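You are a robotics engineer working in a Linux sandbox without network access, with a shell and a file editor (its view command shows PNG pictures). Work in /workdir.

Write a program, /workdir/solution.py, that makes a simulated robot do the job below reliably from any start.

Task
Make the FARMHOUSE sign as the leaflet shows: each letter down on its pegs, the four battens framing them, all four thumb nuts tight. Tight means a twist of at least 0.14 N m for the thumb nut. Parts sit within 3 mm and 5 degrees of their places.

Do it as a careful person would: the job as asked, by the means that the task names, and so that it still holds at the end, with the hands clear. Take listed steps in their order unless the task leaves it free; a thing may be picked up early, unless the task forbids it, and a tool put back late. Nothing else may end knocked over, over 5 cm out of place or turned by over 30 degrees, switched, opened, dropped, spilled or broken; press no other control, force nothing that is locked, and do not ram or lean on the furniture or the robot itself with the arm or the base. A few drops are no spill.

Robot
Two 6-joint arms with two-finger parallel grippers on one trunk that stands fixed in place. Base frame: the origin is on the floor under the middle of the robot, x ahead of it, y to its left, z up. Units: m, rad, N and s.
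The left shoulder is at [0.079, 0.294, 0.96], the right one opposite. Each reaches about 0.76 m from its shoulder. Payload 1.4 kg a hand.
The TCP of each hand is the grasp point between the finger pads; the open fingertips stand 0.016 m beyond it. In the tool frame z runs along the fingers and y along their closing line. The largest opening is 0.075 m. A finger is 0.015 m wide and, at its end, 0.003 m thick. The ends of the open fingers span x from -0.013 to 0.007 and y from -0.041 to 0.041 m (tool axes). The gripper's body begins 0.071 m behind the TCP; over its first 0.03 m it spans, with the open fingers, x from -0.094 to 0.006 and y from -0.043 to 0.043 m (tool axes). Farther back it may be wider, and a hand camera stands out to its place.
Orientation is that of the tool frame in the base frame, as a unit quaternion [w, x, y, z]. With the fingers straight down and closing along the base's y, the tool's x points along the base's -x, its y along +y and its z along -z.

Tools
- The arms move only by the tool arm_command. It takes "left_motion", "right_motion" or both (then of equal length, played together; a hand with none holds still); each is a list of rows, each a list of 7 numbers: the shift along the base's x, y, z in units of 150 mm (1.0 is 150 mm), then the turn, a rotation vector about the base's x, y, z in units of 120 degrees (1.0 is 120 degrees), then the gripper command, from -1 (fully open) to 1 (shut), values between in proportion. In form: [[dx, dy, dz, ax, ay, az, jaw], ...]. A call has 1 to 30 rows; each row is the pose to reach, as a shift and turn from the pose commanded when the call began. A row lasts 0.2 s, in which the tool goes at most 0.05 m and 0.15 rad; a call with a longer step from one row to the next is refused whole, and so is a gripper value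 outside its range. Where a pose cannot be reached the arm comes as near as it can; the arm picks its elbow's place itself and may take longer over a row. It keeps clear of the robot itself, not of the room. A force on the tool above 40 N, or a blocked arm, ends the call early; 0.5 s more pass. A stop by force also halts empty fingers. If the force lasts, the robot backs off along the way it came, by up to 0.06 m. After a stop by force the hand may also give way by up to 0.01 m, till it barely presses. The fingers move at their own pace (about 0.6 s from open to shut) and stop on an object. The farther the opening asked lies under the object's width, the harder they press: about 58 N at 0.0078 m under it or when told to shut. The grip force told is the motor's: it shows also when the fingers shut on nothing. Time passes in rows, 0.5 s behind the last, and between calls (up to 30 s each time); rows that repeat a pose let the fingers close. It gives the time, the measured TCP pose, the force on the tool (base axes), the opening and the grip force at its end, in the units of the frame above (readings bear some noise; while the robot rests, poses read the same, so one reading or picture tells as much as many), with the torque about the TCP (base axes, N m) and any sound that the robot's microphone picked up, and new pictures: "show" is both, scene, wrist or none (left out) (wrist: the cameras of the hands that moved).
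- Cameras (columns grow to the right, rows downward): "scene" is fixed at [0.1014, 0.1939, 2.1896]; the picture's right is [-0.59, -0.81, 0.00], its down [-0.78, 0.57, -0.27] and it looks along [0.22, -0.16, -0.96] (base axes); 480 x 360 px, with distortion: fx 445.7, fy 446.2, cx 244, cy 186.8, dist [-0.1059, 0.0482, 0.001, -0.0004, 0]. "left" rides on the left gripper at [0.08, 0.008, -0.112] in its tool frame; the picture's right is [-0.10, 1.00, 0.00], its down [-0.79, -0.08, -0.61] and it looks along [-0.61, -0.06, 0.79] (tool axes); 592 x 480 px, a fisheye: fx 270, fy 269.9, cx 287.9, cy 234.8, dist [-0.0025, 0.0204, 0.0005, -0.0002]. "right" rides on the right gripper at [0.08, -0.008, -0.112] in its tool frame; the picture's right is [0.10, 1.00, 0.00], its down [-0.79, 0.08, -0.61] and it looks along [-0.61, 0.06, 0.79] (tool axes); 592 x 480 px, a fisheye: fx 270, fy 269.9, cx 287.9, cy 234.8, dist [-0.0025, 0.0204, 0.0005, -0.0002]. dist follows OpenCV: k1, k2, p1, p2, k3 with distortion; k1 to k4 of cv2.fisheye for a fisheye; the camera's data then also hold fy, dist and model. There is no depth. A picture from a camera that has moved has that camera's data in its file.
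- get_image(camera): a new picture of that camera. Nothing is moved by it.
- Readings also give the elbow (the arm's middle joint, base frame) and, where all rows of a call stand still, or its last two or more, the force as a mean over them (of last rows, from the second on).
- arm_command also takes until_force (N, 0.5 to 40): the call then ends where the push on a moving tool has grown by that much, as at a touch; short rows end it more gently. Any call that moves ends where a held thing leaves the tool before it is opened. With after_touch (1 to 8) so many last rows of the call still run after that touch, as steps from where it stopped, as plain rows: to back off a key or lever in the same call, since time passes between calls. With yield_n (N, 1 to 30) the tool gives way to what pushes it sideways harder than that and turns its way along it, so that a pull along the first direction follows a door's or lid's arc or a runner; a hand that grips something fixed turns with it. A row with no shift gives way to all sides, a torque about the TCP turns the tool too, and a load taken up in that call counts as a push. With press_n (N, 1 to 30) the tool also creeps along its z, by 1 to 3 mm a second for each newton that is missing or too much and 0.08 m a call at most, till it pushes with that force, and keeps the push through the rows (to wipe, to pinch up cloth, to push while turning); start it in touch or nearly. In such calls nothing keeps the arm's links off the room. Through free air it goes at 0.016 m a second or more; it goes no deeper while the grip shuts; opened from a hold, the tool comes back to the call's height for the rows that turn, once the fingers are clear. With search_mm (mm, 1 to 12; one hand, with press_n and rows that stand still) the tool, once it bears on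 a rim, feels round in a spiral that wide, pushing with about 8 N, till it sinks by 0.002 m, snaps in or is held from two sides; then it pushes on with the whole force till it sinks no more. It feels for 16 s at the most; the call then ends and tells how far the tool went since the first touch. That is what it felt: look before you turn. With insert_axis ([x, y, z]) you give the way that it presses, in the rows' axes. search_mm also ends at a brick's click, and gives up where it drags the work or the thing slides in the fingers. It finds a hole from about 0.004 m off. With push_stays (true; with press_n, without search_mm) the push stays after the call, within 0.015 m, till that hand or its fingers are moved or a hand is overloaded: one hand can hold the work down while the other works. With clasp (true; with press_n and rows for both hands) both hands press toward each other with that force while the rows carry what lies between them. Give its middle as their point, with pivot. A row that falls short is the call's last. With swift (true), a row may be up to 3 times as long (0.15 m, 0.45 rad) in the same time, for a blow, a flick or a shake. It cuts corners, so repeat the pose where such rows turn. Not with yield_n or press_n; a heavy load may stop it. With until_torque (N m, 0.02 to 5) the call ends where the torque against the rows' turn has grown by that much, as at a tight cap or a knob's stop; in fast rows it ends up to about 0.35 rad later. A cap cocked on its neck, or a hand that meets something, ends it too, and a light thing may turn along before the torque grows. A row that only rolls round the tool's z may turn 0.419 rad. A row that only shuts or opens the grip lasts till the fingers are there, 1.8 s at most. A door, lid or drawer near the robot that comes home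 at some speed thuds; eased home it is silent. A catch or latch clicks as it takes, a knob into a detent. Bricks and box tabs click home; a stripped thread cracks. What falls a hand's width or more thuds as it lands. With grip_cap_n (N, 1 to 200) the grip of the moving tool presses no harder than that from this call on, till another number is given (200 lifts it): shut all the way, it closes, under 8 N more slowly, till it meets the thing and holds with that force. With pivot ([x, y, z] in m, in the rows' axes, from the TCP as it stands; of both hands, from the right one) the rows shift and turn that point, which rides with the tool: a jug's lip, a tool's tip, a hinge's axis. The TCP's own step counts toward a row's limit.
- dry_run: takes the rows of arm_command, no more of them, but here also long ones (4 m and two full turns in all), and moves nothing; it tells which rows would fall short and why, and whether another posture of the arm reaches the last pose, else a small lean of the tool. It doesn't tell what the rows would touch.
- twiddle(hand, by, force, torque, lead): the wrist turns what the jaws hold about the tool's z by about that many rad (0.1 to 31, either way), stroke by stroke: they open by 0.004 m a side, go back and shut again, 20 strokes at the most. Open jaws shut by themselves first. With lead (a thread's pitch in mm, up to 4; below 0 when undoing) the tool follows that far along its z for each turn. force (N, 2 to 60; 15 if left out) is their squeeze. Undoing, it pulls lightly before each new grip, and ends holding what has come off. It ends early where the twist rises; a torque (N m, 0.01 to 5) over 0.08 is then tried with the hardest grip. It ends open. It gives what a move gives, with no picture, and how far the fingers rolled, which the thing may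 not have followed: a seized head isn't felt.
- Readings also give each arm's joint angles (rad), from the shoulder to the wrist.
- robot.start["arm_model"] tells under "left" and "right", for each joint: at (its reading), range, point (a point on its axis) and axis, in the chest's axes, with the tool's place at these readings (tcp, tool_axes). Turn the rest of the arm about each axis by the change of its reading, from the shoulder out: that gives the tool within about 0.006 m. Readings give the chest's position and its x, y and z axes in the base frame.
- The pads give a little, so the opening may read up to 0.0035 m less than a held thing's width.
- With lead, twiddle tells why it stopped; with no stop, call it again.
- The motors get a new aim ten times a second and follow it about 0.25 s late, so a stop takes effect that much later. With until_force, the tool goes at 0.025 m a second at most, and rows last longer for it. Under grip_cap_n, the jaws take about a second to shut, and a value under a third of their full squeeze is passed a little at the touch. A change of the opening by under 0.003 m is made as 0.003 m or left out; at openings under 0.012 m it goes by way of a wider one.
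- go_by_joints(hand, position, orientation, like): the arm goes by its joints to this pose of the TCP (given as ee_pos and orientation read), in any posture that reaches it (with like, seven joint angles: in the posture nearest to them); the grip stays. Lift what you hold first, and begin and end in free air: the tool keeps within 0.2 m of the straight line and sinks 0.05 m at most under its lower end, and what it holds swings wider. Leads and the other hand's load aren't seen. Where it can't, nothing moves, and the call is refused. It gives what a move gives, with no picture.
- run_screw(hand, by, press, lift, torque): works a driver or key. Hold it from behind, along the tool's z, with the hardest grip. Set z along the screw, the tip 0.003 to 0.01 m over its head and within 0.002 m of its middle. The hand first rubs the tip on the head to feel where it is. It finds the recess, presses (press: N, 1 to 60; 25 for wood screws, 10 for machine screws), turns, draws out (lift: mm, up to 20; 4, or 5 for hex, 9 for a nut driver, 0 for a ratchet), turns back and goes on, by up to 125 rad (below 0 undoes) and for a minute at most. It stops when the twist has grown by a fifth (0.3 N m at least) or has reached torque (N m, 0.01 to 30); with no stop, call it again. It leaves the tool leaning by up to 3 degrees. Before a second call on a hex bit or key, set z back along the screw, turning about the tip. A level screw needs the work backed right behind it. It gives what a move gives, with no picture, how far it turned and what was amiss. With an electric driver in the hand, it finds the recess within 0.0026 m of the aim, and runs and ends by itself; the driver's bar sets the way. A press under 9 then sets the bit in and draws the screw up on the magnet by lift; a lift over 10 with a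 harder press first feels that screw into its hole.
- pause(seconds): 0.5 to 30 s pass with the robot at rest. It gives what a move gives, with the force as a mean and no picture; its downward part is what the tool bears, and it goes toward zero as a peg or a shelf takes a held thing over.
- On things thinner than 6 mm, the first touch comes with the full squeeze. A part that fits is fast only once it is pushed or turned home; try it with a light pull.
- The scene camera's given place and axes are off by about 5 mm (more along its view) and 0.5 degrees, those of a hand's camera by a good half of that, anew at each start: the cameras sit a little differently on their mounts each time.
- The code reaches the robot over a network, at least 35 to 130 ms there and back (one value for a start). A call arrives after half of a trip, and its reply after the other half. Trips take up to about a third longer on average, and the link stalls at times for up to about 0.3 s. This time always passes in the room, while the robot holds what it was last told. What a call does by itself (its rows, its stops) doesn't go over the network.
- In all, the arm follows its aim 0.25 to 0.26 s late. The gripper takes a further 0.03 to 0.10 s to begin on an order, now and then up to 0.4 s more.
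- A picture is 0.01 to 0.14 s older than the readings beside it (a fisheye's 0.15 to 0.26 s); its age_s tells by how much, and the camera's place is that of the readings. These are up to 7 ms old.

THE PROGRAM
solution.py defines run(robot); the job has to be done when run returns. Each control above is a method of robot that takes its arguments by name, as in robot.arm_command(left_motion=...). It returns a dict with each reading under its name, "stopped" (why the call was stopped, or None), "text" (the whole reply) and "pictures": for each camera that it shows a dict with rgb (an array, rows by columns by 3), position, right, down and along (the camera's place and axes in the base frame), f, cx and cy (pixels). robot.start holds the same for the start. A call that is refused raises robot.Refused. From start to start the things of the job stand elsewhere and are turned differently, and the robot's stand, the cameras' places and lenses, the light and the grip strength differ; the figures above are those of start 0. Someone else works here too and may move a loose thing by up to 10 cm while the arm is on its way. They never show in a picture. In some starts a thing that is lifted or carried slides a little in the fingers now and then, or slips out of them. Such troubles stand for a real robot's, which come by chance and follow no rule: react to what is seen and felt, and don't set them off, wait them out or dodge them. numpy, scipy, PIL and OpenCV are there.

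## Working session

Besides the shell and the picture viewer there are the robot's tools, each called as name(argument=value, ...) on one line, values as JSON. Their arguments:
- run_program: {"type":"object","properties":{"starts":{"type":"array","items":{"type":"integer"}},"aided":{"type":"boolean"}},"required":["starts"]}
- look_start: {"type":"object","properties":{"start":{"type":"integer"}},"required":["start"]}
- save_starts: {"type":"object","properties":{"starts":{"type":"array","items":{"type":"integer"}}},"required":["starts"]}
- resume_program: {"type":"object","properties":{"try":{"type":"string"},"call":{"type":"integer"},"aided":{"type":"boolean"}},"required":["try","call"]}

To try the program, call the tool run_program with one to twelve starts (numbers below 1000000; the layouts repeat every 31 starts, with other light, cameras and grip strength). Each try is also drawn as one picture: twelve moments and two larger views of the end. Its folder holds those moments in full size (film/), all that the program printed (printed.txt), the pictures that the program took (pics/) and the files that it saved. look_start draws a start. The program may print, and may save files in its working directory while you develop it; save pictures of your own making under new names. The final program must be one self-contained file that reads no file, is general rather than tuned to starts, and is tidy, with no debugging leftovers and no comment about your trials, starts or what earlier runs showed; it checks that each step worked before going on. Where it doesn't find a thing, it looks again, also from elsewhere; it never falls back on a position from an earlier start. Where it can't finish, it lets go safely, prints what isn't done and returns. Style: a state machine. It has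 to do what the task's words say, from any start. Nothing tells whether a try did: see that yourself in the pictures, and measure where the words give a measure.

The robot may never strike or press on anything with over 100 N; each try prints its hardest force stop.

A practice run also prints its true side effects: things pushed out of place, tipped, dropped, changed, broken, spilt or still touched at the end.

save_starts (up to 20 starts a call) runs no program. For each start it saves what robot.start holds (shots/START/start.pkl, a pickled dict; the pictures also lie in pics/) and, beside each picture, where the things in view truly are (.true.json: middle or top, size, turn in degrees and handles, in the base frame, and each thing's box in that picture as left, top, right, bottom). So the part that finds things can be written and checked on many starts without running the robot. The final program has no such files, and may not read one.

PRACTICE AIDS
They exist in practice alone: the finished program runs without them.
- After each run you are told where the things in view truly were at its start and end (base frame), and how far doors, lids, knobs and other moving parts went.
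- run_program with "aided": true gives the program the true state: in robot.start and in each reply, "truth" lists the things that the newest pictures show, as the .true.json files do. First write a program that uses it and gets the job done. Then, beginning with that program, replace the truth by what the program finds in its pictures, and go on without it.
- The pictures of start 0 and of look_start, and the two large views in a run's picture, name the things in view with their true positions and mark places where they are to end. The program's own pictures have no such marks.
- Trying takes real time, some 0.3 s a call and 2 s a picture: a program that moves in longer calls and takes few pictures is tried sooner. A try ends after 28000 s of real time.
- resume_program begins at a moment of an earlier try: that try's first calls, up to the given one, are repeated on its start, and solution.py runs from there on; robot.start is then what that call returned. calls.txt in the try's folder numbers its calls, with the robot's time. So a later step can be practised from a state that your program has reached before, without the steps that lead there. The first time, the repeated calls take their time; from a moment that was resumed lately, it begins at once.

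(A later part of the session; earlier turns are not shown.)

```bash
cd /workdir; cat src/p2_shapes.py src/p3_view.py
```

```text
# ---------------------------------------------------------------- the shapes of the parts

# An edge is sought in one channel, a mix of red, green and blue; ANY takes any change of colour.
RED, GREEN, TIN, ORANGE, BRASS, LIGHT, DIM, ANY = range(8)
CHANNELS = np.array([(1, 0, 0), (0, 1, 0), (-0.5, 1.5, -2), (-1.3, 1.8, 0), (-1, -1, 2), (1 / 3, 1 / 3, 1 / 3),
                     (-1, 0, 0), (0, 0, 0)])
ANY_CHANGE = np.array([(1 / 3, 1 / 3, 1 / 3), (1.5, -1.5, 0), (0.5, 0.5, -1)])


def arc(x, y, radius, start, end, pieces):
    angles = np.linspace(start, end, pieces + 1) * DEG
    return list(zip(x + radius * np.cos(angles), y + radius * np.sin(angles)))


def twice(points):
    return points + [(-x, -y) for x, y in points]


def box(length, width, x=0.0):
    return [(x + a * length / 2, b * width / 2) for a, b in ((-1, -1), (1, -1), (1, 1), (-1, 1))]


def edges_along(points, channel, step, margin=1.0, closed=True):
    """Samples of a line in mm, as rows: place, direction, channel.

    In the picture the channel has to rise toward the line's right.
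    """
    points = np.asarray(points, float)
    rows = []
    for a, b in zip(points if closed else points[:-1], np.roll(points, -1, 0)):
        length = norm(b - a)
        end = min(margin, length / 2)
        count = max(1, round((length - 2 * end) / step))
        for s in end + (np.arange(count) + 0.5) * (length - 2 * end) / count:
            rows.append(np.r_[(a + s / length * (b - a)) * MM, (b - a) / length, channel])
    return np.array(rows)


def at_height(points, z):
    return np.c_[np.asarray(points, float), np.full(len(points), z)]


def hole_edges(x, y, z, channel):
    return edges_along(at_height(arc(x, y, HOLE / 2, 360, 0, 10)[:-1], z), channel, 2.0)


def moved(edges, M):
    return np.c_[apply(M, edges[:, :3]), edges[:, 3:6] @ M[:3, :3].T, edges[:, 6:]]


class Shape:
    """An outline drawn out to a height, with its origin in the middle."""

    GRID, BORDER = 0.5, 12.0

    def __init__(self, name, kind, loops, height, holes, grips, symmetric=False):
        self.name, self.kind, self.loops, self.symmetric = name, kind, loops, symmetric
        self.height = height * MM
        self.holes = np.array(holes, float) * MM
        self.grips = grips
        self.outline = np.array(loops[0], float) * MM
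        self.radius = norm(self.outline, axis=1).max()
        self.corner = np.array(loops[0], float).min(0) - self.BORDER
        columns, rows = (-2 * self.corner / self.GRID + 1).astype(int)
        inside = np.zeros((rows, columns), np.uint8)
        polygons = [np.int32((np.array(loop) - self.corner) / self.GRID * 16) for loop in loops]
        cv2.fillPoly(inside, polygons, 1, shift=4)
        gap = cv2.distanceTransform(1 - inside, cv2.DIST_L2, 5) - cv2.distanceTransform(inside, cv2.DIST_L2, 5)
        self.gaps = gap * self.GRID * MM
        self.rim = edges_along(at_height(loops[0], -height / 2), ANY, 6.0, 0.0)[:, :3]

    def gap(self, points):
        """The distance of points from the solid, below zero within it."""
        cell = (points[..., :2] / MM - self.corner) / self.GRID
        near = np.clip(cell, 0, np.array(self.gaps.shape[::-1]) - 1)
        index = np.rint(near).astype(int)
        level = self.gaps[index[..., 1], index[..., 0]] + norm(cell - near, axis=-1) * self.GRID * MM
        return np.maximum(level, np.abs(points[..., 2]) - self.height / 2)

    def edges(self, eye):
        """The edges that show from an eye in the part's frame."""
        raise NotImplementedError

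    def close_edges(self, eye):
        """The edges for a close look at a part that is known to be there, whatever lies behind it."""
        edges = self.edges(eye)
        return np.c_[edges[:, :6], np.full(len(edges), ANY)]


WORD = "FARMHOUSE"
HOLE = 6.0
LETTER_PITCH, LETTER_HEIGHT = 60.0, 16.0
BATTEN_WIDTH, BATTEN_HEIGHT = 20.0, 18.0
BOARD_LENGTH, BOARD_WIDTH, BOARD_HEIGHT = 600.0, 134.0, 10.0
STUD_X, STUD_Y = 290.0, 57.0
PEG_HEIGHT, PEG_RADIUS = 14.5 * MM, 2.4 * MM
STUD_HEIGHT, STUD_RADIUS = 28.0 * MM, 2.5 * MM
MAT_HEIGHT = 8.0 * MM
MAT_Z = -BOARD_HEIGHT * MM
TABLE_Z = MAT_Z - MAT_HEIGHT

HALF_S = [(22.2, 16.8), (19, 22.7), (14.8, 26.2), (10.2, 28.3), (5, 29), (-5, 29), (-10.6, 28.1), (-15.6, 25.7),
          (-19.6, 21.8), (-22.2, 16.8), (-23, 11.2), (-22.1, 5.6), (-19.5, 0.5), (-15.6, -3.2), (-10.5, -5.7),
          (-5, -6.3), (5.1, -6.2), (8.9, -7.4), (10.8, -11.4), (8.7, -15.3), (5.1, -16.3), (-5.1, -16.3),
          (-8.7, -15.3), (-10.9, -11.5)]
BOWL = arc(-5, -11, 18, 180, 270, 3) + arc(5, -11, 18, 270, 360, 3)
INNER_BOWL = arc(5, -11, 5, 360, 270, 2) + arc(-5, -11, 5, 270, 180, 2)
OUTLINES = {
    "F": [[(-21.5, -29), (-8.5, -29), (-8.5, -8), (14.5, -8), (14.5, 4), (-8.5, 4), (-8.5, 16), (21.5, 16),
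           (21.5, 29), (-21.5, 29)]],
    "A": [[(-24, -29), (-10, -29), (-7.25, -18), (7.25, -18), (10, -29), (24, -29), (8, 29), (-8, 29)],
          [(4.5, -7), (-4.5, -7), (0, 11)]],
    "R": [[(-23, -29), (-10, -29), (-10, -8), (-4, -8), (8, -29), (23, -29), (10.4, -7.1)]
          + arc(7, 6, 14, -60, 0, 2) + arc(7, 15, 14, 0, 90, 3) + [(-23, 29)],
          [(7, 4), (-10, 4), (-10, 17), (7, 17)]],
    "M": [[(-25, -29), (-12.5, -29), (-12.5, 5), (-4, -19), (4, -19), (12.5, 5), (12.5, -29), (25, -29),
           (25, 29), (10, 29), (0, 0), (-10, 29), (-25, 29)]],
    "H": [twice([(-23, -29), (-10, -29), (-10, -6), (10, -6), (10, -29), (23, -29)])],
    "O": [twice(BOWL), twice(INNER_BOWL)],
    "U": [BOWL + [(23, 29), (10, 29)] + INNER_BOWL + [(-10, 29), (-23, 29)]],
    "S": [twice(HALF_S)],
    "E": [[(-21.5, -29), (21.5, -29), (21.5, -16), (-8.5, -16), (-8.5, -6), (14.5, -6), (14.5, 6), (-8.5, 6),
           (-8.5, 16), (21.5, 16), (21.5, 29), (-21.5, 29)]],
}
LETTER_HOLES = {
    "F": [(-15, -21), (13.5, 22.5)], "A": [(-15, -21), (0, 21)], "R": [(11, -21), (-16.5, 21.5)],
    "M": [(-18.8, -21), (18, 22)], "H": [(-16.5, -21), (16.5, 21)], "O": [(0, -22.5), (0, 22.5)],
    "U": [(0, -22.5), (-16.5, 21)], "S": [(0, -22.5), (0, 22.5)], "E": [(13.5, -22.5), (13.5, 22.5)],
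}
# A grip is: x and y of its middle, the direction in which the fingers close (degrees), its width.
LETTER_GRIPS = {
    "F": [(-3.5, -2, 0, 36), (-15, 0, 90, 58)],
    "A": [(9, 0, 90, 58), (-9, 0, 90, 58)],
    "R": [(-1, 9, 0, 44), (-16, 0, 90, 58)],
    "M": [(0, 0, 0, 50), (-18.5, 0, 90, 58), (18.5, 0, 90, 58)],
    "H": [(0, 0, 0, 46), (-16.5, 0, 90, 58), (16.5, 0, 90, 58)],
    "O": [(0, 0, 0, 46), (0, 0, 90, 58)],
    "U": [(0, 0, 0, 46)],
    "S": [(0, 0, 90, 58), (0, 14, 0, 45), (0, -14, 0, 45)],
    "E": [(-3.5, 0, 0, 36), (-3, 0, 90, 58)],
}


class Letter(Shape):
    def __init__(self, name):
        super().__init__(name, "letter", OUTLINES[name], LETTER_HEIGHT, LETTER_HOLES[name], LETTER_GRIPS[name],
                         symmetric=name in "HOS")
        top = LETTER_HEIGHT / 2
        self.face = np.vstack([edges_along(at_height(loop, top), TIN, 2.0) for loop in self.loops])
        self.bores = np.vstack([hole_edges(x, y, top, TIN) for x, y in LETTER_HOLES[name]])
        self.size = len(self.face) + len(self.bores)

    def edges(self, eye):
        return np.vstack([self.face, self.bores])

    def close_edges(self, eye):
        channels = np.r_[np.full(len(self.face), ANY), np.full(len(self.bores), DIM)]
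        return np.c_[self.edges(eye)[:, :6], channels]


LETTERS = {name: Letter(name) for name in WORD}


def letter_place(name):
    """Where a letter belongs, in the board's frame: its top's middle, x along the word."""
    return shift((WORD.index(name) - 4) * LETTER_PITCH * MM, 0, LETTER_HEIGHT * MM / 2)


BOARD = Shape("board", "board", [box(BOARD_LENGTH, BOARD_WIDTH)], BOARD_HEIGHT, [], [])
PRINT = np.vstack([edges_along(at_height(np.array(loop) + letter_place(name)[:2, 3] / MM, 0), RED, 3.0, 1.5)
                   for name in WORD for loop in OUTLINES[name]])
BOARD_RIM = edges_along(at_height(BOARD.loops[0], 0), GREEN, 4.0, 3.0)
PEGS = np.vstack([apply(letter_place(name), at_height(LETTERS[name].holes, -LETTER_HEIGHT * MM / 2)) for name in WORD])
STUDS = np.array([[a * STUD_X, b * STUD_Y, 0] for a in (-1, 1) for b in (-1, 1)]) * MM
MAT = Shape("mat", "mat", [box(860, 340)], MAT_HEIGHT / MM, [], [])
MAT_PLACE = shift(0, 3 * MM, MAT_Z - MAT_HEIGHT / 2)
PIN = Shape("pin", "pin", [arc(0, 0, 2.5, 0, 360, 8)[:-1]], 2 * PEG_HEIGHT / MM, [], [])
STUD = Shape("stud", "pin", [arc(0, 0, 2.5, 0, 360, 8)[:-1]], 2 * STUD_HEIGHT / MM, [], [])


def board_rim(eye):
    """The board's outline against the mat: its upper edge on the far sides, its lower on the near ones."""
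    rim = BOARD_RIM.copy()
    rim[(np.cross(rim[:, 3:6], UP) * (eye - rim[:, :3])).sum(1) > 0, 2] = MAT_Z
    return rim


def board_edges(eye):
    return np.vstack([PRINT, board_rim(eye)])


class Batten(Shape):
    """A batten with a half lap and a hole at each end; the lap is its lower or its upper half."""

    def __init__(self, name, length, lap_below, grips):
        end, half, top = length / 2, BATTEN_WIDTH / 2, BATTEN_HEIGHT / 2
        holes = [(-end + half, 0), (end - half, 0)]
        super().__init__(name, name, [box(length, BATTEN_WIDTH)], BATTEN_HEIGHT, holes, grips, symmetric=True)
        self.lap_top = 0.0 if lap_below else top
        up, step = (1 if lap_below else -1), end - BATTEN_WIDTH
        self.blocks = np.array([[(-step, -half, -top), (step, half, top)],
                                [(-end, -half, self.lap_top - top), (end, half, self.lap_top)]]) * MM
        profile = np.array([(-end, 0, -top), (end, 0, -top), (end, 0, 0), (step, 0, 0), (step, 0, top),
                            (-step, 0, top), (-step, 0, 0), (-end, 0, 0)])[::up] * [1, 1, up]
        across = np.array([0, 1.0, 0])
        normals = np.cross(across, unit(np.roll(profile, -1, 0) - profile))
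        rows = []
        for a, b, normal, before in zip(profile, np.roll(profile, -1, 0), normals, np.roll(normals, 1, 0)):
            for start, stop, left, right in ((a - half * across, b - half * across, -across, normal),
                                             (b + half * across, a + half * across, across, normal),
                                             (a + half * across, a - half * across, before, normal)):
                line = edges_along([start, stop], ORANGE, 2.0 if norm(stop - start) < 30 else 3.0, 1.5, closed=False)
                rows.append(np.c_[line, np.tile(np.r_[left, right], (len(line), 1))])
        self.corners = np.vstack(rows)
        self.bores = np.vstack([hole_edges(x, y, self.lap_top, DIM) for x, y in holes])

    def crossed(self, points, ways):
        """Which rays from points on the surface pass through the batten."""
        low, high = self.blocks[:, None, 0] + 0.3 * MM, self.blocks[:, None, 1] - 0.3 * MM
        a, b = (low - points) / (ways + 1e-12), (high - points) / (ways + 1e-12)
        return (np.maximum(np.minimum(a, b).max(2), 0) < np.maximum(a, b).min(2)).any(0)

    def edges(self, eye):
        """Outer edges where one face shows, and creases where a side shows below a top."""
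        edges, left, right = self.corners[:, :7].copy(), self.corners[:, 7:10], self.corners[:, 10:]
        sight = unit(eye - edges[:, :3])
        on_left, on_right = (left * sight).sum(1), (right * sight).sum(1)
        outer = (on_left * on_right < 0) & ~self.crossed(edges[:, :3], -sight)
        crease = (np.minimum(on_left, on_right) > 0.15) & (np.maximum(left[:, 2], right[:, 2]) > 0.5)
        edges[np.where(crease, right[:, 2] > 0.5, on_right > 0), 3:6] *= -1
        edges[crease, 6] = DIM
        edges = np.vstack([edges[outer | crease], self.bores])
        return edges[~self.crossed(edges[:, :3], unit(eye - edges[:, :3]))]

    def close_edges(self, eye):
        edges = super().close_edges(eye)
        return edges[np.abs(edges[:, 0] - eye[0]) < 0.25]


SHORT = Batten("short batten", BOARD_WIDTH, True, [(0, 0, 90, BATTEN_WIDTH)])
LONG = Batten("long batten", BOARD_LENGTH, False, [(x, 0, 90, BATTEN_WIDTH) for x in (245, -245, 225, -225)])

# A thumb nut is two round bodies, given as (radius, height) pairs: the knob and the collar.
NUT_BODIES = [[(10.5, -3.5), (10.5, 6), (8.6, 9)], [(6.5, -9), (6.5, -3.5)]]
NUT = Shape("thumb nut", "nut", [arc(0, 0, 11, 0, 360, 16)[:-1]], 18.0, [(0, 0)], [])


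def nut_edges(eye):
    """The outline of a nut as it shows from the eye, in the nut's frame."""
    ahead = unit(eye)
    right = unit(np.cross([0.36, 0.48, 0.8] if abs(ahead[2]) < 0.3 else [1, 0, 0], ahead))
    plane = np.array([right, np.cross(ahead, right)])

    def on_plane(points):
        return np.float32((points - eye) @ plane.T / ((eye - points) @ ahead)[:, None] * norm(eye) / MM)

    hulls = []
    for body in NUT_BODIES:
        points = np.vstack([at_height(arc(0, 0, radius, 0, 360, 24)[:-1], z) for radius, z in body])
        hulls.append(points[cv2.convexHull(on_plane(points * MM), returnPoints=False)[:, 0]])
    rows = []
    for own, other in (hulls, hulls[::-1]):
        edges, cover = edges_along(own, LIGHT, 1.5, 0.0), on_plane(other * MM)
        rows.append(edges[[cv2.pointPolygonTest(cover, point.tolist(), True) < -0.3 for point in on_plane(edges[:, :3])]])
    return np.vstack(rows)


def post_edges(feet, radius, low, high, channel, eye):
    """The two sides of upright round posts, as they show from the eye."""
    rows = []
    for foot in feet:
        toward = unit((eye - foot) * [1, 1, 0])
        across = np.cross(UP, toward)
        for z in np.arange(low, high, 2 * MM):
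            for sign in (1, -1):
                rows.append(np.r_[foot + sign * radius * across + z * UP, sign * UP, channel])
    return np.array(rows)


# One finger in the tool's frame, with the jaws shut: the outer edge on the camera's side, and the
# far edge of its pad.
FINGER_BACK = np.array([(6.5, 2.0, 15.6), (6.5, 2.9, 12), (6.5, 4.9, 0), (6.5, 7, -12), (6.5, 12.9, -26),
                        (6.5, 18.2, -38), (6.5, 24, -56)])
FINGER_PAD = np.array([(4.5, 0, 16), (-4.5, 0, 16), (-8.5, 0, 13), (-21.5, 0.4, -0.5), (-35.5, 1.3, -16),
                       (-52, 2.2, -34)])


def finger_edges(opening):
    rows = []
    for sign in (1, -1):
        for line, way in ((FINGER_BACK[:-1], -sign), (FINGER_PAD[:-1], sign)):
            line = (line + [0, opening / MM / 2, 0]) * [1, sign, 1]
            rows.append(edges_along(line[::way], LIGHT, 1.5, 0.3, closed=False))
    return np.vstack(rows)


def nominal_mount(side):
    """The hand camera in the tool's frame."""
    s = 1 if side == "left" else -1
    u, _, v = np.linalg.svd(np.array([[-0.0985 * s, 0.995, 0], [-0.787, -0.078 * s, -0.612],
                                      [-0.609, -0.060 * s, 0.791]]).T)
    return frame(u @ v, (0.08, 0.008 * s, -0.1113))


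# ---------------------------------------------------------------- pictures

def sample(image, pixels):
    grid = pixels.astype(np.float32).reshape(len(pixels), -1, 2)
    values = cv2.remap(image, grid[..., 0], grid[..., 1], cv2.INTER_CUBIC)
    return values.reshape(pixels.shape[:-1] + image.shape[2:])


class Fit:
    """A pose found in a picture, with the share of its edges that agree and their number."""

    def __init__(self, pose, share=0.0, count=0, information=None):
        self.pose, self.share, self.count, self.information = pose, share, count, information

    @property
    def merit(self):
        """Edges that agree, less twice those that do not."""
        return self.count * (3 - 2 / max(self.share, 0.01))


class View:
    """A picture of a hand camera, with the pose of the tool that carries the camera."""

    def __init__(self, picture, tool, mount, opening, gains):
        self.lens = picture
        self.tool, self.mount, self.opening = tool, mount, opening
        self.rgb = cv2.GaussianBlur(np.asarray(picture["rgb"], np.float32), (0, 0), 0.6) * np.float32(gains)
        self.level = cv2.GaussianBlur(self.rgb.mean(2), (0, 0), 1.5) + 15

    @property
    def camera(self):
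        return self.tool @ self.mount

    @property
    def eye(self):
        return self.camera[:3, 3]

    def project(self, points):
        """Pixels of points in the camera's frame."""
        k = self.lens["dist"]
        off = np.hypot(points[..., 0], points[..., 1]) + 1e-12
        angle = np.arctan2(off, points[..., 2])
        a2 = angle * angle
        scale = angle * (1 + a2 * (k[0] + a2 * (k[1] + a2 * (k[2] + a2 * k[3])))) / off
        return np.stack([points[..., 0] * scale * self.lens["f"] + self.lens["cx"],
                         points[..., 1] * scale * self.lens["fy"] + self.lens["cy"]], -1)

    def pixels(self, points):
        return self.project(apply(inverse(self.camera), points))

    def inside(self, pixels, margin=4):
        rows, columns = self.rgb.shape[:2]
        u, v = pixels[..., 0], pixels[..., 1]
        return ((u > margin) & (u < columns - margin) & (v > margin) & (v < rows - margin)
                & (np.hypot(u - self.lens["cx"], v - self.lens["cy"]) < 1.11 * self.lens["f"] - margin))

    def past_fingers(self, points, margin=0.01):
        """Which points, in the tool's frame, the hand does not hide."""
        eye = self.mount[:3, 3]

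        def bearing(p):
            d = p - eye
            return np.arctan2(-d[..., 0], d[..., 2]), d[..., 1] / (np.hypot(d[..., 0], d[..., 2]) + 1e-9)

        ahead, across = bearing(points)
        free = ahead < 50 * DEG
        for sign in (1, -1):
            lines = [bearing((line * MM + [0, self.opening / 2, 0]) * [1, sign, 1])
                     for line in (FINGER_BACK, FINGER_PAD, FINGER_BACK * [1, 0, 1])]
            spans = np.array([np.interp(ahead, *line) for line in lines])
            beyond = np.maximum(sign * points[..., 1], sign * eye[1]) > self.opening / 2 - 2 * MM
            free &= ~(beyond & (ahead > lines[0][0][0] - margin) & (across > spans.min(0) - margin)
                      & (across < spans.max(0) + margin))
        return free

    def shows(self, points, solids=()):
        """Which points lie in the picture, hidden neither by the hand nor by (shape, pose) solids."""
        seen = self.inside(self.pixels(points)) & self.past_fingers(apply(inverse(self.tool), points))
        for shape, pose in solids:
            which = np.flatnonzero(seen)
            start, eye = apply(inverse(pose), points[which]), apply(inverse(pose), self.eye)
            way = unit(eye - start)
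            reach = shape.radius + shape.height
            near = norm(np.cross(start, way), axis=1) < reach
            which, start, way = which[near], start[near], way[near]
            rise = np.where(np.abs(way[:, 2]) < 0.2, 0.2, way[:, 2])
            heights = np.linspace(-0.5, 0.5, 9) * shape.height
            along = np.maximum((heights - start[:, 2:]) / rise[:, None], 0)
            seen[which] = shape.gap(start[:, None] + along[..., None] * way[:, None]).min(1) > 1.5 * MM
        return seen

    def visible_edges(self, edges, pose, solids=()):
        """The edges of a thing at a pose that are in sight; edges is a function of the eye's place."""
        own = edges(apply(inverse(pose), self.eye))
        return own[self.shows(apply(pose, own[:, :3]), solids)]

    def search(self, edges, X, reach):
        """Looks across each edge, at X in the camera's frame, for the step in its channel."""
        points = apply(X, edges[:, :3])
        at = self.project(points)
        along = unit(self.project(points + 1e-4 * edges[:, 3:6] @ X[:3, :3].T) - at)
        across = np.c_[-along[:, 1], along[:, 0]]
        steps = np.arange(-reach - 1.5, reach + 1.6, 0.5)
        lines = at[:, None] + steps[None, :, None] * across[:, None]
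        colours = sum(sample(self.rgb, lines + offset * along[:, None]) for offset in (-1, 0, 1)) / 3
        change, steps = colours[:, 4:] - colours[:, :-4], steps[2:-2]
        channels = edges[:, 6].astype(int)
        slope = np.einsum("nsc,nc->ns", change, CHANNELS[channels])
        slope[channels == ANY] = norm(change[channels == ANY] @ ANY_CHANGE.T, axis=2)
        peak = (slope[:, 1:-1] >= slope[:, :-2]) & (slope[:, 1:-1] >= slope[:, 2:])
        merit = np.where(peak, slope[:, 1:-1], 0) * np.exp(-0.5 * (steps[1:-1] / reach) ** 2)
        best, row = merit.argmax(1) + 1, np.arange(len(edges))
        a, b, c = slope[row, best - 1], slope[row, best], slope[row, best + 1]
        offset = steps[best] + np.clip(0.25 * (a - c) / np.minimum(a - 2 * b + c, -1e-6), -0.5, 0.5)
        found = at + offset[:, None] * across
        contrast = b / np.maximum(sample(self.level, found[:, None])[:, 0], 15)
        weight = np.clip(contrast / 0.12, 0, 1) * (contrast > 0.04) * peak[row, best - 1] * self.inside(found)
        return found, across, weight

    def align(self, edges, X, prior, reaches, start=None):
        """Moves edges from X in the camera's frame onto the picture; prior weighs the move."""
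        pose = X if start is None else start
        if len(edges) < 8:
            return Fit(pose, information=np.zeros((6, 6)))
        points = edges[:, :3]
        families = edges[:, 6:7] == np.unique(edges[:, 6])
        swell = np.zeros(families.shape[1])
        stiffness = np.diag(np.r_[np.zeros(6), np.full(len(swell), 4.0)])
        stiffness[:6, :6] = prior
        for reach in reaches:
            found, across, weight = self.search(edges, pose, reach)
            for step in range(3):
                seen = apply(pose, points)
                at = self.project(seen)
                slopes = np.stack([((self.project(seen + 1e-5 * axis) - at) * across).sum(1) / 1e-5
                                   for axis in pose[:3, :3].T], 1)
                J = np.c_[slopes, np.cross(points, slopes), families]
                error = ((found - at) * across).sum(1) - families @ swell
                spread = max(0.4, 0.35 * reach * 0.65 ** step)
                w = weight / (1 + (error / spread) ** 2) ** 1.5 / max(0.7, spread) ** 2
                H = J.T @ (J * w[:, None])
                d = np.linalg.solve(H + stiffness, J.T @ (w * error) - stiffness @ np.r_[six(inverse(X) @ pose), swell])
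                pose, swell = pose @ small(d), swell + d[6:]
        agree = (np.abs(error) < 0.9) & (weight > 0)
        information = H[:6, :6] - H[:6, 6:] @ np.linalg.solve((H + stiffness)[6:, 6:], H[6:, :6])
        return Fit(pose, agree.mean(), int(agree.sum()), information)

    def fit(self, edges, pose, spread, reaches, solids=(), start=None):
        """Fits edges near a pose; spread is its doubt, in its own axes."""
        to_camera = inverse(self.camera)
        prior = np.diag(1 / np.square(spread))
        fit = Fit(pose if start is None else start)
        for part in (reaches[:-2], reaches[-2:]):
            if len(part):
                shown = self.visible_edges(edges, fit.pose, solids)
                fit = self.align(shown, to_camera @ pose, prior, part, to_camera @ fit.pose)
                fit.pose = self.camera @ fit.pose
        return fit

    def from_above(self, xs, ys, z):
        """The picture laid onto a level grid, and where that grid is in sight."""
        x, y = np.meshgrid(xs, ys)
        points = np.stack([x, y, np.full_like(x, z)], -1)
        pixels = self.pixels(points)
        seen = self.inside(pixels) & self.past_fingers(apply(inverse(self.tool), points), 0.02)
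        return sample(self.rgb, pixels), seen
```

```bash
cd /workdir; cat src/p4_find.py src/p5_robot.py
```

```text
# ---------------------------------------------------------------- finding the parts

CELL = 2 * MM
LYING = np.array([8 * MM, 8 * MM, 8 * MM, 0.25, 0.25, 0.25])
TEMPLATES = {}


def ramp(value, low, high):
    return np.clip((value - low) / (high - low), 0, 1)


def level_grid(view, z, around, reach):
    """The picture from above on a grid of CELL, with its axes and where it is in sight."""
    steps = np.arange(-round(reach / CELL) * 2, round(reach / CELL) * 2) * CELL / 2
    rgb, seen = view.from_above(around[0] + steps, around[1] + steps, z)
    size = (len(steps) // 2,) * 2
    seen = cv2.resize(seen.astype(np.float32), size, interpolation=cv2.INTER_AREA) > 0.9
    steps = steps[::2] + CELL / 4
    return np.maximum(cv2.resize(rgb, size, interpolation=cv2.INTER_AREA), 0), seen, around[0] + steps, around[1] + steps


def templates(shape):
    """The inward directions along a shape's top outline, at every turn."""
    if shape.name not in TEMPLATES:
        edges = np.vstack([edges_along(at_height(loop, 0), TIN, 1.0, 0.0) for loop in shape.loops])
        half = int(shape.radius / CELL) + 2
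        TEMPLATES[shape.name] = []
        for yaw in np.arange(0, 180 if shape.symmetric else 360, 10) * DEG:
            turned = moved(edges, flat(0, 0, 0, yaw))
            cells = np.rint(turned[:, :2] / CELL).astype(int) + half
            image = np.zeros((2 * half + 1, 2 * half + 1, 2), np.float32)
            np.add.at(image, (cells[:, 1], cells[:, 0]), np.c_[-turned[:, 4], turned[:, 3]] / len(edges))
            TEMPLATES[shape.name].append((yaw, image))
    return TEMPLATES[shape.name]


def peaks(score, count, apart, least):
    score = score.copy()
    for _ in range(count):
        _, best, _, (column, row) = cv2.minMaxLoc(score)
        if best < least:
            return
        yield row, column
        cv2.circle(score, (column, row), apart, 0, -1)


def fit_lying(view, shape, pose, solids=()):
    """Fits a part that lies about level at a pose, or leans over an edge there."""
    pixel = norm(view.eye - pose[:3, 3]) / view.lens["f"]
    wide = float(np.clip(4 * MM / pixel, 4, 9))
    reaches = (wide, wide * 0.7, 3, 2, 2)
    best = view.fit(shape.edges, pose, LYING, reaches, solids)
    if 0.4 < best.share < 0.88:
        for angle in np.arange(0, 360, 60) * DEG:
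            leaning = pose @ small([0, 0, 0, 0.3 * np.cos(angle), 0.3 * np.sin(angle), 0])
            fit = view.fit(shape.edges, pose, LYING, reaches, solids, start=leaning)
            if fit.count > best.count + 2:
                best = fit
    return best


def find_letters(view, names, mat, around, reach, tries=2):
    """Yields (name, fit) for what looks like one of these letters, lying face up."""
    top = mat + LETTER_HEIGHT * MM - 2 * MM
    rgb, seen, xs, ys = level_grid(view, top, around, reach)
    r, g, b = cv2.split(rgb + 10)
    tin = ramp(b / g, 0.88, 1.0) * ramp(r / g, 0.82, 0.94) * ramp(r / g, 1.45, 1.25) * ramp(b, 35, 70) * seen
    image = cv2.GaussianBlur(np.log(b) + 0.5 * tin.astype(np.float32), (0, 0), 0.8)
    slope = np.dstack([cv2.Sobel(image, -1, 1, 0), cv2.Sobel(image, -1, 0, 1)]) / 8
    slope *= cv2.erode(seen.astype(np.uint8), np.ones((3, 3)))[..., None] / (norm(slope, axis=2, keepdims=True) + 0.05)
    likely = cv2.blur(tin, (21, 21)) > 0.12
    if not likely.any():
        return
    left, upper, width, height = cv2.boundingRect(likely.astype(np.uint8))
    for name in names:
        shape = LETTERS[name]
        half = len(templates(shape)[0][1]) // 2
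        window = np.pad(slope, ((half, half), (half, half), (0, 0)))[upper:upper + height + 2 * half,
                                                                    left:left + width + 2 * half]
        scores = np.array([cv2.matchTemplate(window, image, cv2.TM_CCORR) for _, image in templates(shape)])
        scores *= likely[upper:upper + height, left:left + width]
        for row, column in peaks(scores.max(0), tries, 12, 0.28):
            yaw = templates(shape)[scores[:, row, column].argmax()][0]
            pose = flat(xs[left + column], ys[upper + row], top - shape.height / 2, yaw)
            fit = fit_lying(view, shape, pose)
            if fit.share > 0.6 and fit.count > 0.45 * shape.size:
                yield name, fit


def find_battens(view, shape, mat, around, reach, yaws):
    """Yields fits for what looks like a batten of this shape, turned by one of the yaws."""
    middle = mat + shape.height / 2
    rgb, seen, xs, ys = level_grid(view, middle, around, reach)
    r, g, _ = cv2.split(rgb + 5)
    orange = ((2 * ramp(r / g, 1.18, 1.34) - 1) * seen).astype(np.float32)
    if (orange > 0.5).sum() < 300:
        return
    length = round(2 * shape.outline[:, 0].max() / CELL)
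    margin = length // 2
    orange = np.pad(orange, margin)
    centre = (len(orange) - 1) / 2

    def total(image, along, across):
        return cv2.boxFilter(image, -1, (along, across), normalize=False, borderType=cv2.BORDER_CONSTANT)

    best, best_yaw = np.zeros_like(orange), np.zeros_like(orange)
    for yaw in yaws:
        spin = cv2.getRotationMatrix2D((centre, centre), yaw / DEG, 1)
        turned = cv2.warpAffine(orange, spin, orange.shape)
        caps = total(turned, length + 24, 7) - total(turned, length + 6, 7)
        sides = total(turned, length, 29) - total(turned, length, 23)
        score = (total(turned, length - 4, 7) - 2 * caps - 0.5 * sides) / 7
        score = cv2.warpAffine(score, spin, orange.shape, flags=cv2.WARP_INVERSE_MAP)
        best_yaw[score > best] = yaw
        best = np.maximum(best, score)
    for _ in range(3):
        _, score, _, (column, row) = cv2.minMaxLoc(best)
        if score < (100 if shape is SHORT else 170):
            return
        pose = flat(xs[0] + (column - margin) * CELL, ys[0] + (row - margin) * CELL, middle, best_yaw[row, column])
        span = 2 * margin * pose[:2, 0]
        cv2.line(best, np.int32([column, row] - span), np.int32([column, row] + span), 0, 25)
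        fit = max((fit_lying(view, shape, pose @ shift(slide * MM)) for slide in (0, -6, 6)), key=lambda f: f.count)
        if fit.share > 0.6 and holes_seen(view, shape, fit.pose):
            yield fit


def holes_seen(view, shape, pose):
    """How many of a batten's holes show as dark spots where they should."""
    seen = 0
    for x, y in shape.holes / MM:
        spots = at_height([(x, y)] + arc(x, y, 6.5, 0, 360, 8)[:-1], shape.lap_top)
        spots = apply(pose, spots * MM)
        if view.shows(spots).all():
            red = sample(view.rgb, view.pixels(spots)[:, None])[:, 0, 0]
            seen += red[0] < 0.8 * np.median(red[1:])
    return seen


def find_nuts(view, mat, around, reach):
    """Yields fits for round black things of a nut's size, taken as upright."""
    rgb, seen, xs, ys = level_grid(view, mat + 6 * MM, around, reach)
    r, g, b = cv2.split(rgb + 5)
    ground = ((b < 0.95 * g) & (r < 1.3 * g) & (g > 60) & seen).astype(np.float32)
    ground_near = cv2.blur(ground, (25, 25))
    level = cv2.blur(g * ground, (25, 25)) / (ground_near + 1e-3)
    dark = (np.maximum(r, g) < np.where((r > 0.93 * g) & (b > 0.86 * g), 0.8, 0.55) * level) & seen & (ground_near > 0.3)
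    dark = cv2.morphologyEx(dark.astype(np.uint8), cv2.MORPH_OPEN, cv2.getStructuringElement(cv2.MORPH_ELLIPSE, (7, 7)))
    _, _, stats, centres = cv2.connectedComponentsWithStats(dark)
    for (*_, area), (column, row) in zip(stats[1:], centres[1:]):
        if 50 < area < 330:
            at = np.array([xs[0] + column * CELL, ys[0] + row * CELL, mat + 6 * MM])
            fit = view.fit(nut_edges, frame(at=at), [0.01, 0.01, 0.004, 0.01, 0.01, 0.01], (5, 4, 3, 2, 2))
            if fit.share > 0.6 and fit.count > 20:
                yield fit


def fit_board(view, doubt, reaches, solids=(), landmarks=()):
    """Fits the tool's pose to the board and to (shape, pose) landmarks on it.

    The doubt is the covariance of that pose in the tool's axes.
    """
    def edges(eye):
        return np.vstack([board_edges(eye), post_edges(PEGS, PEG_RADIUS, 4 * MM, 11 * MM, BRASS, eye),
                          post_edges(STUDS, STUD_RADIUS, 3 * MM, 26 * MM, ANY, eye)])

    rows = [view.visible_edges(edges, np.eye(4), solids)]
    for shape, pose in landmarks:
        others = [solid for solid in solids if solid[1] is not pose]
        rows.append(moved(view.visible_edges(shape.edges, pose, others)[::2], pose))
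    fit = view.align(moved(np.vstack(rows), inverse(view.tool)), inverse(view.mount), np.linalg.inv(doubt), reaches)
    fit.pose = view.tool @ inverse(view.mount @ fit.pose)
    return fit


def find_board(view, height):
    """The board's pose from its dark shape on the mat and its print, or None; the view is in the base frame."""
    cell = 4 * MM
    along, across = np.arange(-0.6, 0.6, cell), np.arange(-0.3, 0.3, cell)
    middle = np.array([view.eye[0] + 0.15, 0])
    width, length = round(BOARD_WIDTH * MM / cell), round(BOARD_LENGTH * MM / cell)
    rgb, seen = view.from_above(middle[0] + across, middle[1] + along, height)
    r, g, _ = cv2.split(np.maximum(rgb, 1))
    dark = (ramp(g / np.percentile(g[seen], 70), 0.75, 0.5) * ramp(r / g, 1.9, 1.6) - 0.5) * seen
    maps = np.dstack([dark, ramp(r / g, 1.1, 1.0) * ramp(g, 40, 70) * seen]).astype(np.float32)
    yaws, scores = np.arange(-12, 13, 2) * DEG, []
    for yaw in yaws:
        spin = cv2.getRotationMatrix2D((len(across) / 2, len(along) / 2), yaw / DEG, 1)
        turned = cv2.warpAffine(maps, spin, dark.shape[::-1])
        inner = cv2.boxFilter(turned, -1, (width, length), normalize=False)
        ring = cv2.boxFilter(turned, -1, (width + 8, length + 16), normalize=False) - inner
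        scores.append(inner[..., 0] - inner[..., 1] + ring[..., 1] - ring[..., 0])
    scores = np.array(scores)
    loose = np.array([0.03, 0.03, 0.01, 0.04, 0.04, 0.1])
    for row, column in peaks(scores.max(0), 3, width // 2, 1):
        yaw = yaws[scores[:, row, column].argmax()]
        guess = flat(*(middle + turn(UP * yaw)[:2, :2] @ [across[column], along[row]]), height, yaw - np.pi / 2)
        for slide in (0, 12, -12, 24, -24, 36, -36, 48, -48, 60, -60):
            fit = view.fit(board_rim, guess @ shift(slide * MM), loose, (8, 8, 8, 5, 3))
            fit = view.fit(board_edges, fit.pose, loose, (8, 6, 4, 2, 2))
            if fit.share > 0.8 and fit.count > 300:
                return fit.pose
    return None


def colour_gains(view):
    """Gains that give the mat beside the board its usual colour, or None."""
    spots = [(x, y) for x in np.arange(-0.3, 0.3, 0.01) for y in (-0.085, -0.078, 0.078)]
    spots = at_height(spots, MAT_Z)
    spots = spots[view.shows(spots)]
    if len(spots) < 30:
        return None
    colours = sample(view.rgb, view.pixels(spots)[:, None])[:, 0] + 1
    return np.array([0.8, 1, 0.89]) / np.median(colours / colours[:, 1:2], axis=0)


# ---------------------------------------------------------------- where the arms truly are

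PLAY = np.array([6, 29, 15, 21, 18, 14]) * 1e-3
SAG = np.array([0, 5, 3, -1, 0, 0]) * 1e-3
BACKLASH = np.array([3.2, 2, 0.5, 3, 3.4, 3.2]) * 1e-3
FLEX = np.array([0, 45, 0, 94, 88, 0]) * 1e-3
STIFFNESS = np.array([80, 80, 80, 10, 10, 10.0])
MODEL_DOUBT = np.diag(np.square([0.8 * MM] * 3 + [0.003] * 3))
FULL_OPENING = 0.075


class Calibration:
    """A Kalman filter over the board's pose and, for each arm, the errors of its readings.

    An arm has six numbers each for joint offsets, the tool's seat, backlash and flex.
    """

    def __init__(self):
        arm = np.r_[np.zeros(12), BACKLASH, FLEX]
        doubt = np.r_[[0.02] * 3, [0.06] * 3, [1.5 * MM] * 3, [0.006] * 3, [0.001] * 6, [0.02] * 6]
        self.state = np.r_[0.45, 0, 0.748, -np.pi / 2, arm, arm]
        self.covariance = np.diag(np.square(np.r_[0.2, 0.2, 0.01, 0.3, doubt, doubt]))

    @staticmethod
    def place(side):
        start = 4 + 24 * SIDES.index(side)
        return slice(start, start + 24)

    @property
    def board(self):
        return flat(*self.state[:4])

    @staticmethod
    def weight_levers(side, q):
        M, J = forward(side, q, True)
        centre = M[:3, :3] @ [-0.044, 0, -0.1]
        return -(J[:3] + np.cross(J[3:].T, centre).T)[2]

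    def terms(self, side):
        return self.state[self.place(side)].reshape(4, 6)

    def true_joints(self, side, q, way):
        offsets, _, backlash, flex = self.terms(side)
        return q + offsets - backlash * way + flex * self.weight_levers(side, q + offsets)

    def read_joints(self, side, q, way):
        offsets, _, backlash, flex = self.terms(side)
        return q - offsets + backlash * way - flex * self.weight_levers(side, q)

    def predict(self, side, q, way):
        """The tool's pose, and how its pose against the board changes with the state."""
        true = self.true_joints(side, q, way)
        M, J = forward(side, true, True)
        M = M @ small(self.terms(side)[1])
        to_tool = np.kron(np.eye(2), M[:3, :3].T)
        J = to_tool @ J
        H = np.zeros((6, len(self.state)))
        H[:3, :3] = -M[:3, :3].T
        H[:, 3] = -to_tool @ np.r_[np.cross(UP, M[:3, 3] - self.state[:3]), UP]
        H[:, self.place(side)] = np.c_[J, np.eye(6), -J * way, J * self.weight_levers(side, true)]
        return M, H

    def doubt(self, side, q, way):
        H = self.predict(side, q, way)[1]
        return H @ self.covariance @ H.T + MODEL_DOUBT

    def loosen_board(self, amount):
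        self.covariance[[0, 1, 3], [0, 1, 3]] += np.square([amount, amount, amount / 0.3])

    def update(self, side, q, way, on_board, information):
        """Takes in the tool's pose as it was seen in the board's frame."""
        noise = np.linalg.inv(information + np.eye(6)) + MODEL_DOUBT
        before = self.state.copy()
        for _ in range(3):
            M, H = self.predict(side, q, way)
            surprise = six(inverse(M) @ self.board @ on_board) + H @ (self.state - before)
            gain = self.covariance @ H.T @ np.linalg.inv(H @ self.covariance @ H.T + noise)
            self.state = before + gain @ surprise
        self.covariance -= gain @ H @ self.covariance
        self.covariance = (self.covariance + self.covariance.T) / 2
        drifting = np.arange(6) + self.place(side).start
        self.covariance[drifting, drifting] += 0.0002 ** 2
        self.loosen_board(0.05 * MM)


class Arm:
    """One arm. Friction holds each joint back by its play, so commands lead the joint by as much."""

    def __init__(self, side, calibration, reply):
        self.side, self.calibration = side, calibration
        self.outward = -1 if side == "left" else 1
        self.mount, self.gains = None, None
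        self.play = {1: PLAY - SAG, -1: PLAY + SAG}
        self.read(reply)
        self.command = self.q.copy()
        self.jaw = -1.0
        self.in_step = False
        self.refused = []

    def read(self, reply):
        q = np.array(reply[self.side + "_joint angles"])[[0, 1, 3, 4, 5, 6]] - np.array([0, 0, 1, 1, 1, 0]) * np.pi / 2
        self.q = q * ([-1, 1, 1, 1, 1, 1] if self.side == "left" else [1, 1, 1, 1, -1, -1])
        self.opening = reply[self.side + "_opening"]

    @property
    def way(self):
        return np.tanh(2 * (self.command - self.q) / PLAY)

    @property
    def joints(self):
        return self.calibration.true_joints(self.side, self.q, self.way)

    @property
    def seat(self):
        return small(self.calibration.terms(self.side)[1])

    @property
    def tool(self):
        return self.tool_at(self.joints)

    def tool_at(self, joints):
        """The tool's pose in the board's frame."""
        return inverse(self.calibration.board) @ forward(self.side, joints) @ self.seat

    def joints_for(self, tool):
        return backward(self.side, self.calibration.board @ tool @ inverse(self.seat))

    def room(self, joints):
        """How far the joints keep from their ends, in radians."""
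        q = joints - self.calibration.terms(self.side)[0]
        return min((q - JOINT_LOW - PLAY).min(), (JOINT_HIGH - PLAY - q).min())

    def plays(self, joints):
        """The leads that move the joints up and down; the shoulder's grow with the arm's reach."""
        load = np.array([1, 1 - 0.36 * joints[2], 1, 1, 1, 1])
        return self.play[1] * load, -self.play[-1] * load

    def commands_for(self, path, push=None):
        """Commands that take the true joints along a path; push is a force to add at its end."""
        aim, command, commands = self.joints, self.command.copy(), []
        travel = np.abs(path - aim).max(0)
        present = np.clip(self.command - self.q, -1.4 * PLAY, 1.4 * PLAY) * (travel < 0.02)
        if travel[2] <= 0.001:
            command[2] = self.q[2] + np.mean(self.plays(aim), 0)[2]
        self.last_way = np.zeros(6)
        for joints in path:
            way = np.sign(joints - aim) * (np.abs(joints - aim) > 0.001)
            up, down = self.plays(joints)
            lead = np.where(way > 0, np.maximum(up, present), np.minimum(down, present))
            command = np.where(way != 0, self.calibration.read_joints(self.side, joints, way) + lead, command)
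            aim = np.where(way != 0, joints, aim)
            self.last_way = np.where(way != 0, way, self.last_way)
            commands.append(command)
        if push is not None:
            extra = forward(self.side, path[-1], True)[1][:3].T @ push / STIFFNESS
            commands += [command + share * extra for share in (0.33, 0.67, 1)]
        return list(np.clip(commands, JOINT_LOW - [0, 0, 0.15, 0, 0, 0], JOINT_HIGH))

    def rates(self, point):
        """How a point that rides with the tool shifts and turns for each joint, in the board's axes."""
        M, J = forward(self.side, self.joints, True)
        board = self.calibration.board
        lever = apply(board, point) - M[:3, 3]
        return np.kron(np.eye(2), board[:3, :3].T) @ np.r_[J[:3] + np.cross(J[3:].T, lever).T, J[3:]]

    def line(self, start, goal, step=0.012):
        """The true joint angles along a straight move of the tool."""
        size = max(norm(goal[:3, 3] - start[:3, 3]), 0.3 * norm(six(inverse(start) @ goal)[3:]))
        return [self.joints_for(between(start, goal, share)) for share in np.linspace(0, 1, int(size / step) + 2)[1:]]

    def learn_play(self, before):
        for way, lead in zip((1, -1), self.plays(self.q)):
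            sure = (self.last_way == way) & (way * (self.q - before) > 0.004)
            ratio = np.clip((self.command - self.q) / lead, 0.4, 1.6)
            self.play[way] = np.where(sure, self.play[way] * (0.9 + 0.1 * ratio), self.play[way])


class Trouble(Exception):
    """A step did not work."""


class Body:
    """The robot: moves the arms along paths of true joint angles and takes pictures."""

    def __init__(self, robot):
        self.robot = robot
        self.calibration = Calibration()
        self.arms = {side: Arm(side, self.calibration, robot.start) for side in SIDES}

    def read(self, reply):
        for arm in self.arms.values():
            arm.read(reply)
        return reply

    def take_command(self, arm):
        """Rows count from the commanded pose, which only a move by joints states outright."""
        M = forward(arm.side, np.clip(arm.q, JOINT_LOW, JOINT_HIGH))
        for rise in (0.01, 0.04):
            goal = shift(z=rise) @ M
            try:
                self.robot.go_by_joints(hand=arm.side, position=goal[:3, 3].tolist(), orientation=quaternion(goal[:3, :3]))
            except self.robot.Refused:
                continue
            arm.command, arm.in_step = backward(arm.side, goal), True
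            break
        self.read(self.robot.pause(seconds=0.5))

    @staticmethod
    def rows(arm, commands, jaw):
        origin = forward(arm.side, arm.command)
        poses = [forward(arm.side, command) for command in commands]
        return [[*((M[:3, 3] - origin[:3, 3]) / 0.15).tolist(),
                 *(turn_vector(M[:3, :3] @ origin[:3, :3].T) / (120 * DEG)).tolist(), float(jaw)] for M in poses]

    def send(self, commands, **options):
        """Plays equally long lists of joint commands, by arm."""
        steps = {arm: [arm.command] for arm in commands}
        for index in range(len(next(iter(commands.values())))):
            size = 0
            for arm, own in commands.items():
                A, B = forward(arm.side, steps[arm][-1]), forward(arm.side, own[index])
                size = max(size, norm(B[:3, 3] - A[:3, 3]) / 0.045, norm(six(inverse(A) @ B)[3:]) / 0.135)
            for arm, own in commands.items():
                steps[arm] += list(np.linspace(steps[arm][-1], own[index], int(size) + 2)[1:])
        for first in range(1, len(next(iter(steps.values()))), 22):
            batch = {arm: own[first:first + 22] for arm, own in steps.items()}
            motions = {arm.side + "_motion": self.rows(arm, own, arm.jaw) for arm, own in batch.items()}
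            reply = self.read(self.robot.arm_command(**motions, **options))
            short = bool(reply["stopped"]) or "short" in reply["text"]
            for arm, own in batch.items():
                arm.command = arm.q.copy() if short else own[-1]
                arm.in_step &= not short
            if short:
                raise Trouble("the move ended early: " + (reply["stopped"] or "out of reach"))

    def follow(self, paths, push=None, free=True):
        """Takes arms along paths of true joint angles, together, and lets them come to rest."""
        for arm, path in paths.items():
            if min(joints[2] for joints in path) < ELBOW_STRAIGHT + 0.01:
                raise Trouble("the way is out of reach")
            if not arm.in_step:
                self.take_command(arm)
        before = {arm: arm.q for arm in paths}
        commands = {arm: arm.commands_for(path, push) for arm, path in paths.items()}
        length = max(map(len, commands.values())) + 2
        self.send({arm: own + own[-1:] * (length - len(own)) for arm, own in commands.items()})
        if free and push is None:
            for arm in paths:
                arm.learn_play(before[arm])

    def move(self, goals, step=0.012, **options):
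        """Moves tools, by arm, straight to their poses."""
        starts = {arm: arm.tool for arm in goals}
        size = max(max(norm(goals[arm][:3, 3] - M[:3, 3]), 0.3 * norm(six(inverse(M) @ goals[arm])[3:]))
                   for arm, M in starts.items())
        shares = np.linspace(0, 1, int(size / step) + 2)[1:]
        self.follow({arm: [arm.joints_for(between(M, goals[arm], share)) for share in shares]
                     for arm, M in starts.items()}, **options)

    def settle(self, goals, tolerance):
        """Moves tools to their poses, again where the readings show them off."""
        for _ in range(3):
            self.move(goals, 0.007)
            goals = {arm: goal for arm, goal in goals.items() if norm(arm.tool[:3, 3] - goal[:3, 3]) > tolerance}
            if not goals:
                break

    def allows(self, arm, tool):
        """Whether the robot would go to a pose without meeting itself; notes a pose that it would not."""
        joints = arm.joints_for(tool)
        commands = np.linspace(arm.command, self.calibration.read_joints(arm.side, joints, 0), 6)[1:]
        text = self.robot.dry_run(**{arm.side + "_motion": self.rows(arm, commands, arm.jaw)})["text"]
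        if "row 5:" in text:
            arm.refused.append(joints)
        return "row 5:" not in text

    def relax(self, arms):
        """Takes the push out of arms, so that they stay where they are when the fingers let go."""
        self.send({arm: [arm.q + np.mean(arm.plays(arm.q), 0)] * 2 for arm in arms})

    def jaws(self, openings, **options):
        for arm, opening in openings.items():
            arm.jaw = float(np.clip(1 - 2 * opening / FULL_OPENING, -1, 1))
        self.send({arm: [arm.command] * 3 for arm in openings}, **options)

    def look(self, arm):
        picture = self.robot.get_image(camera=arm.side)["pictures"][arm.side]
        if arm.mount is None:
            self.find_fingers(arm, picture)
        return View(picture, arm.tool, arm.mount, arm.opening, np.ones(3) if arm.gains is None else arm.gains)

    @staticmethod
    def find_fingers(arm, picture):
        """Takes the camera's place on the hand from the outline of the fingers."""
        mount = nominal_mount(arm.side)
        view = View(picture, np.eye(4), mount, arm.opening, np.ones(3))
        prior = np.diag(1 / np.square([5 * MM] * 3 + [1e-5] * 3))
        fit = view.align(finger_edges(arm.opening), inverse(mount), prior, (14, 8, 4, 2, 2))
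        arm.mount = inverse(fit.pose) if fit.share > 0.6 else mount
```

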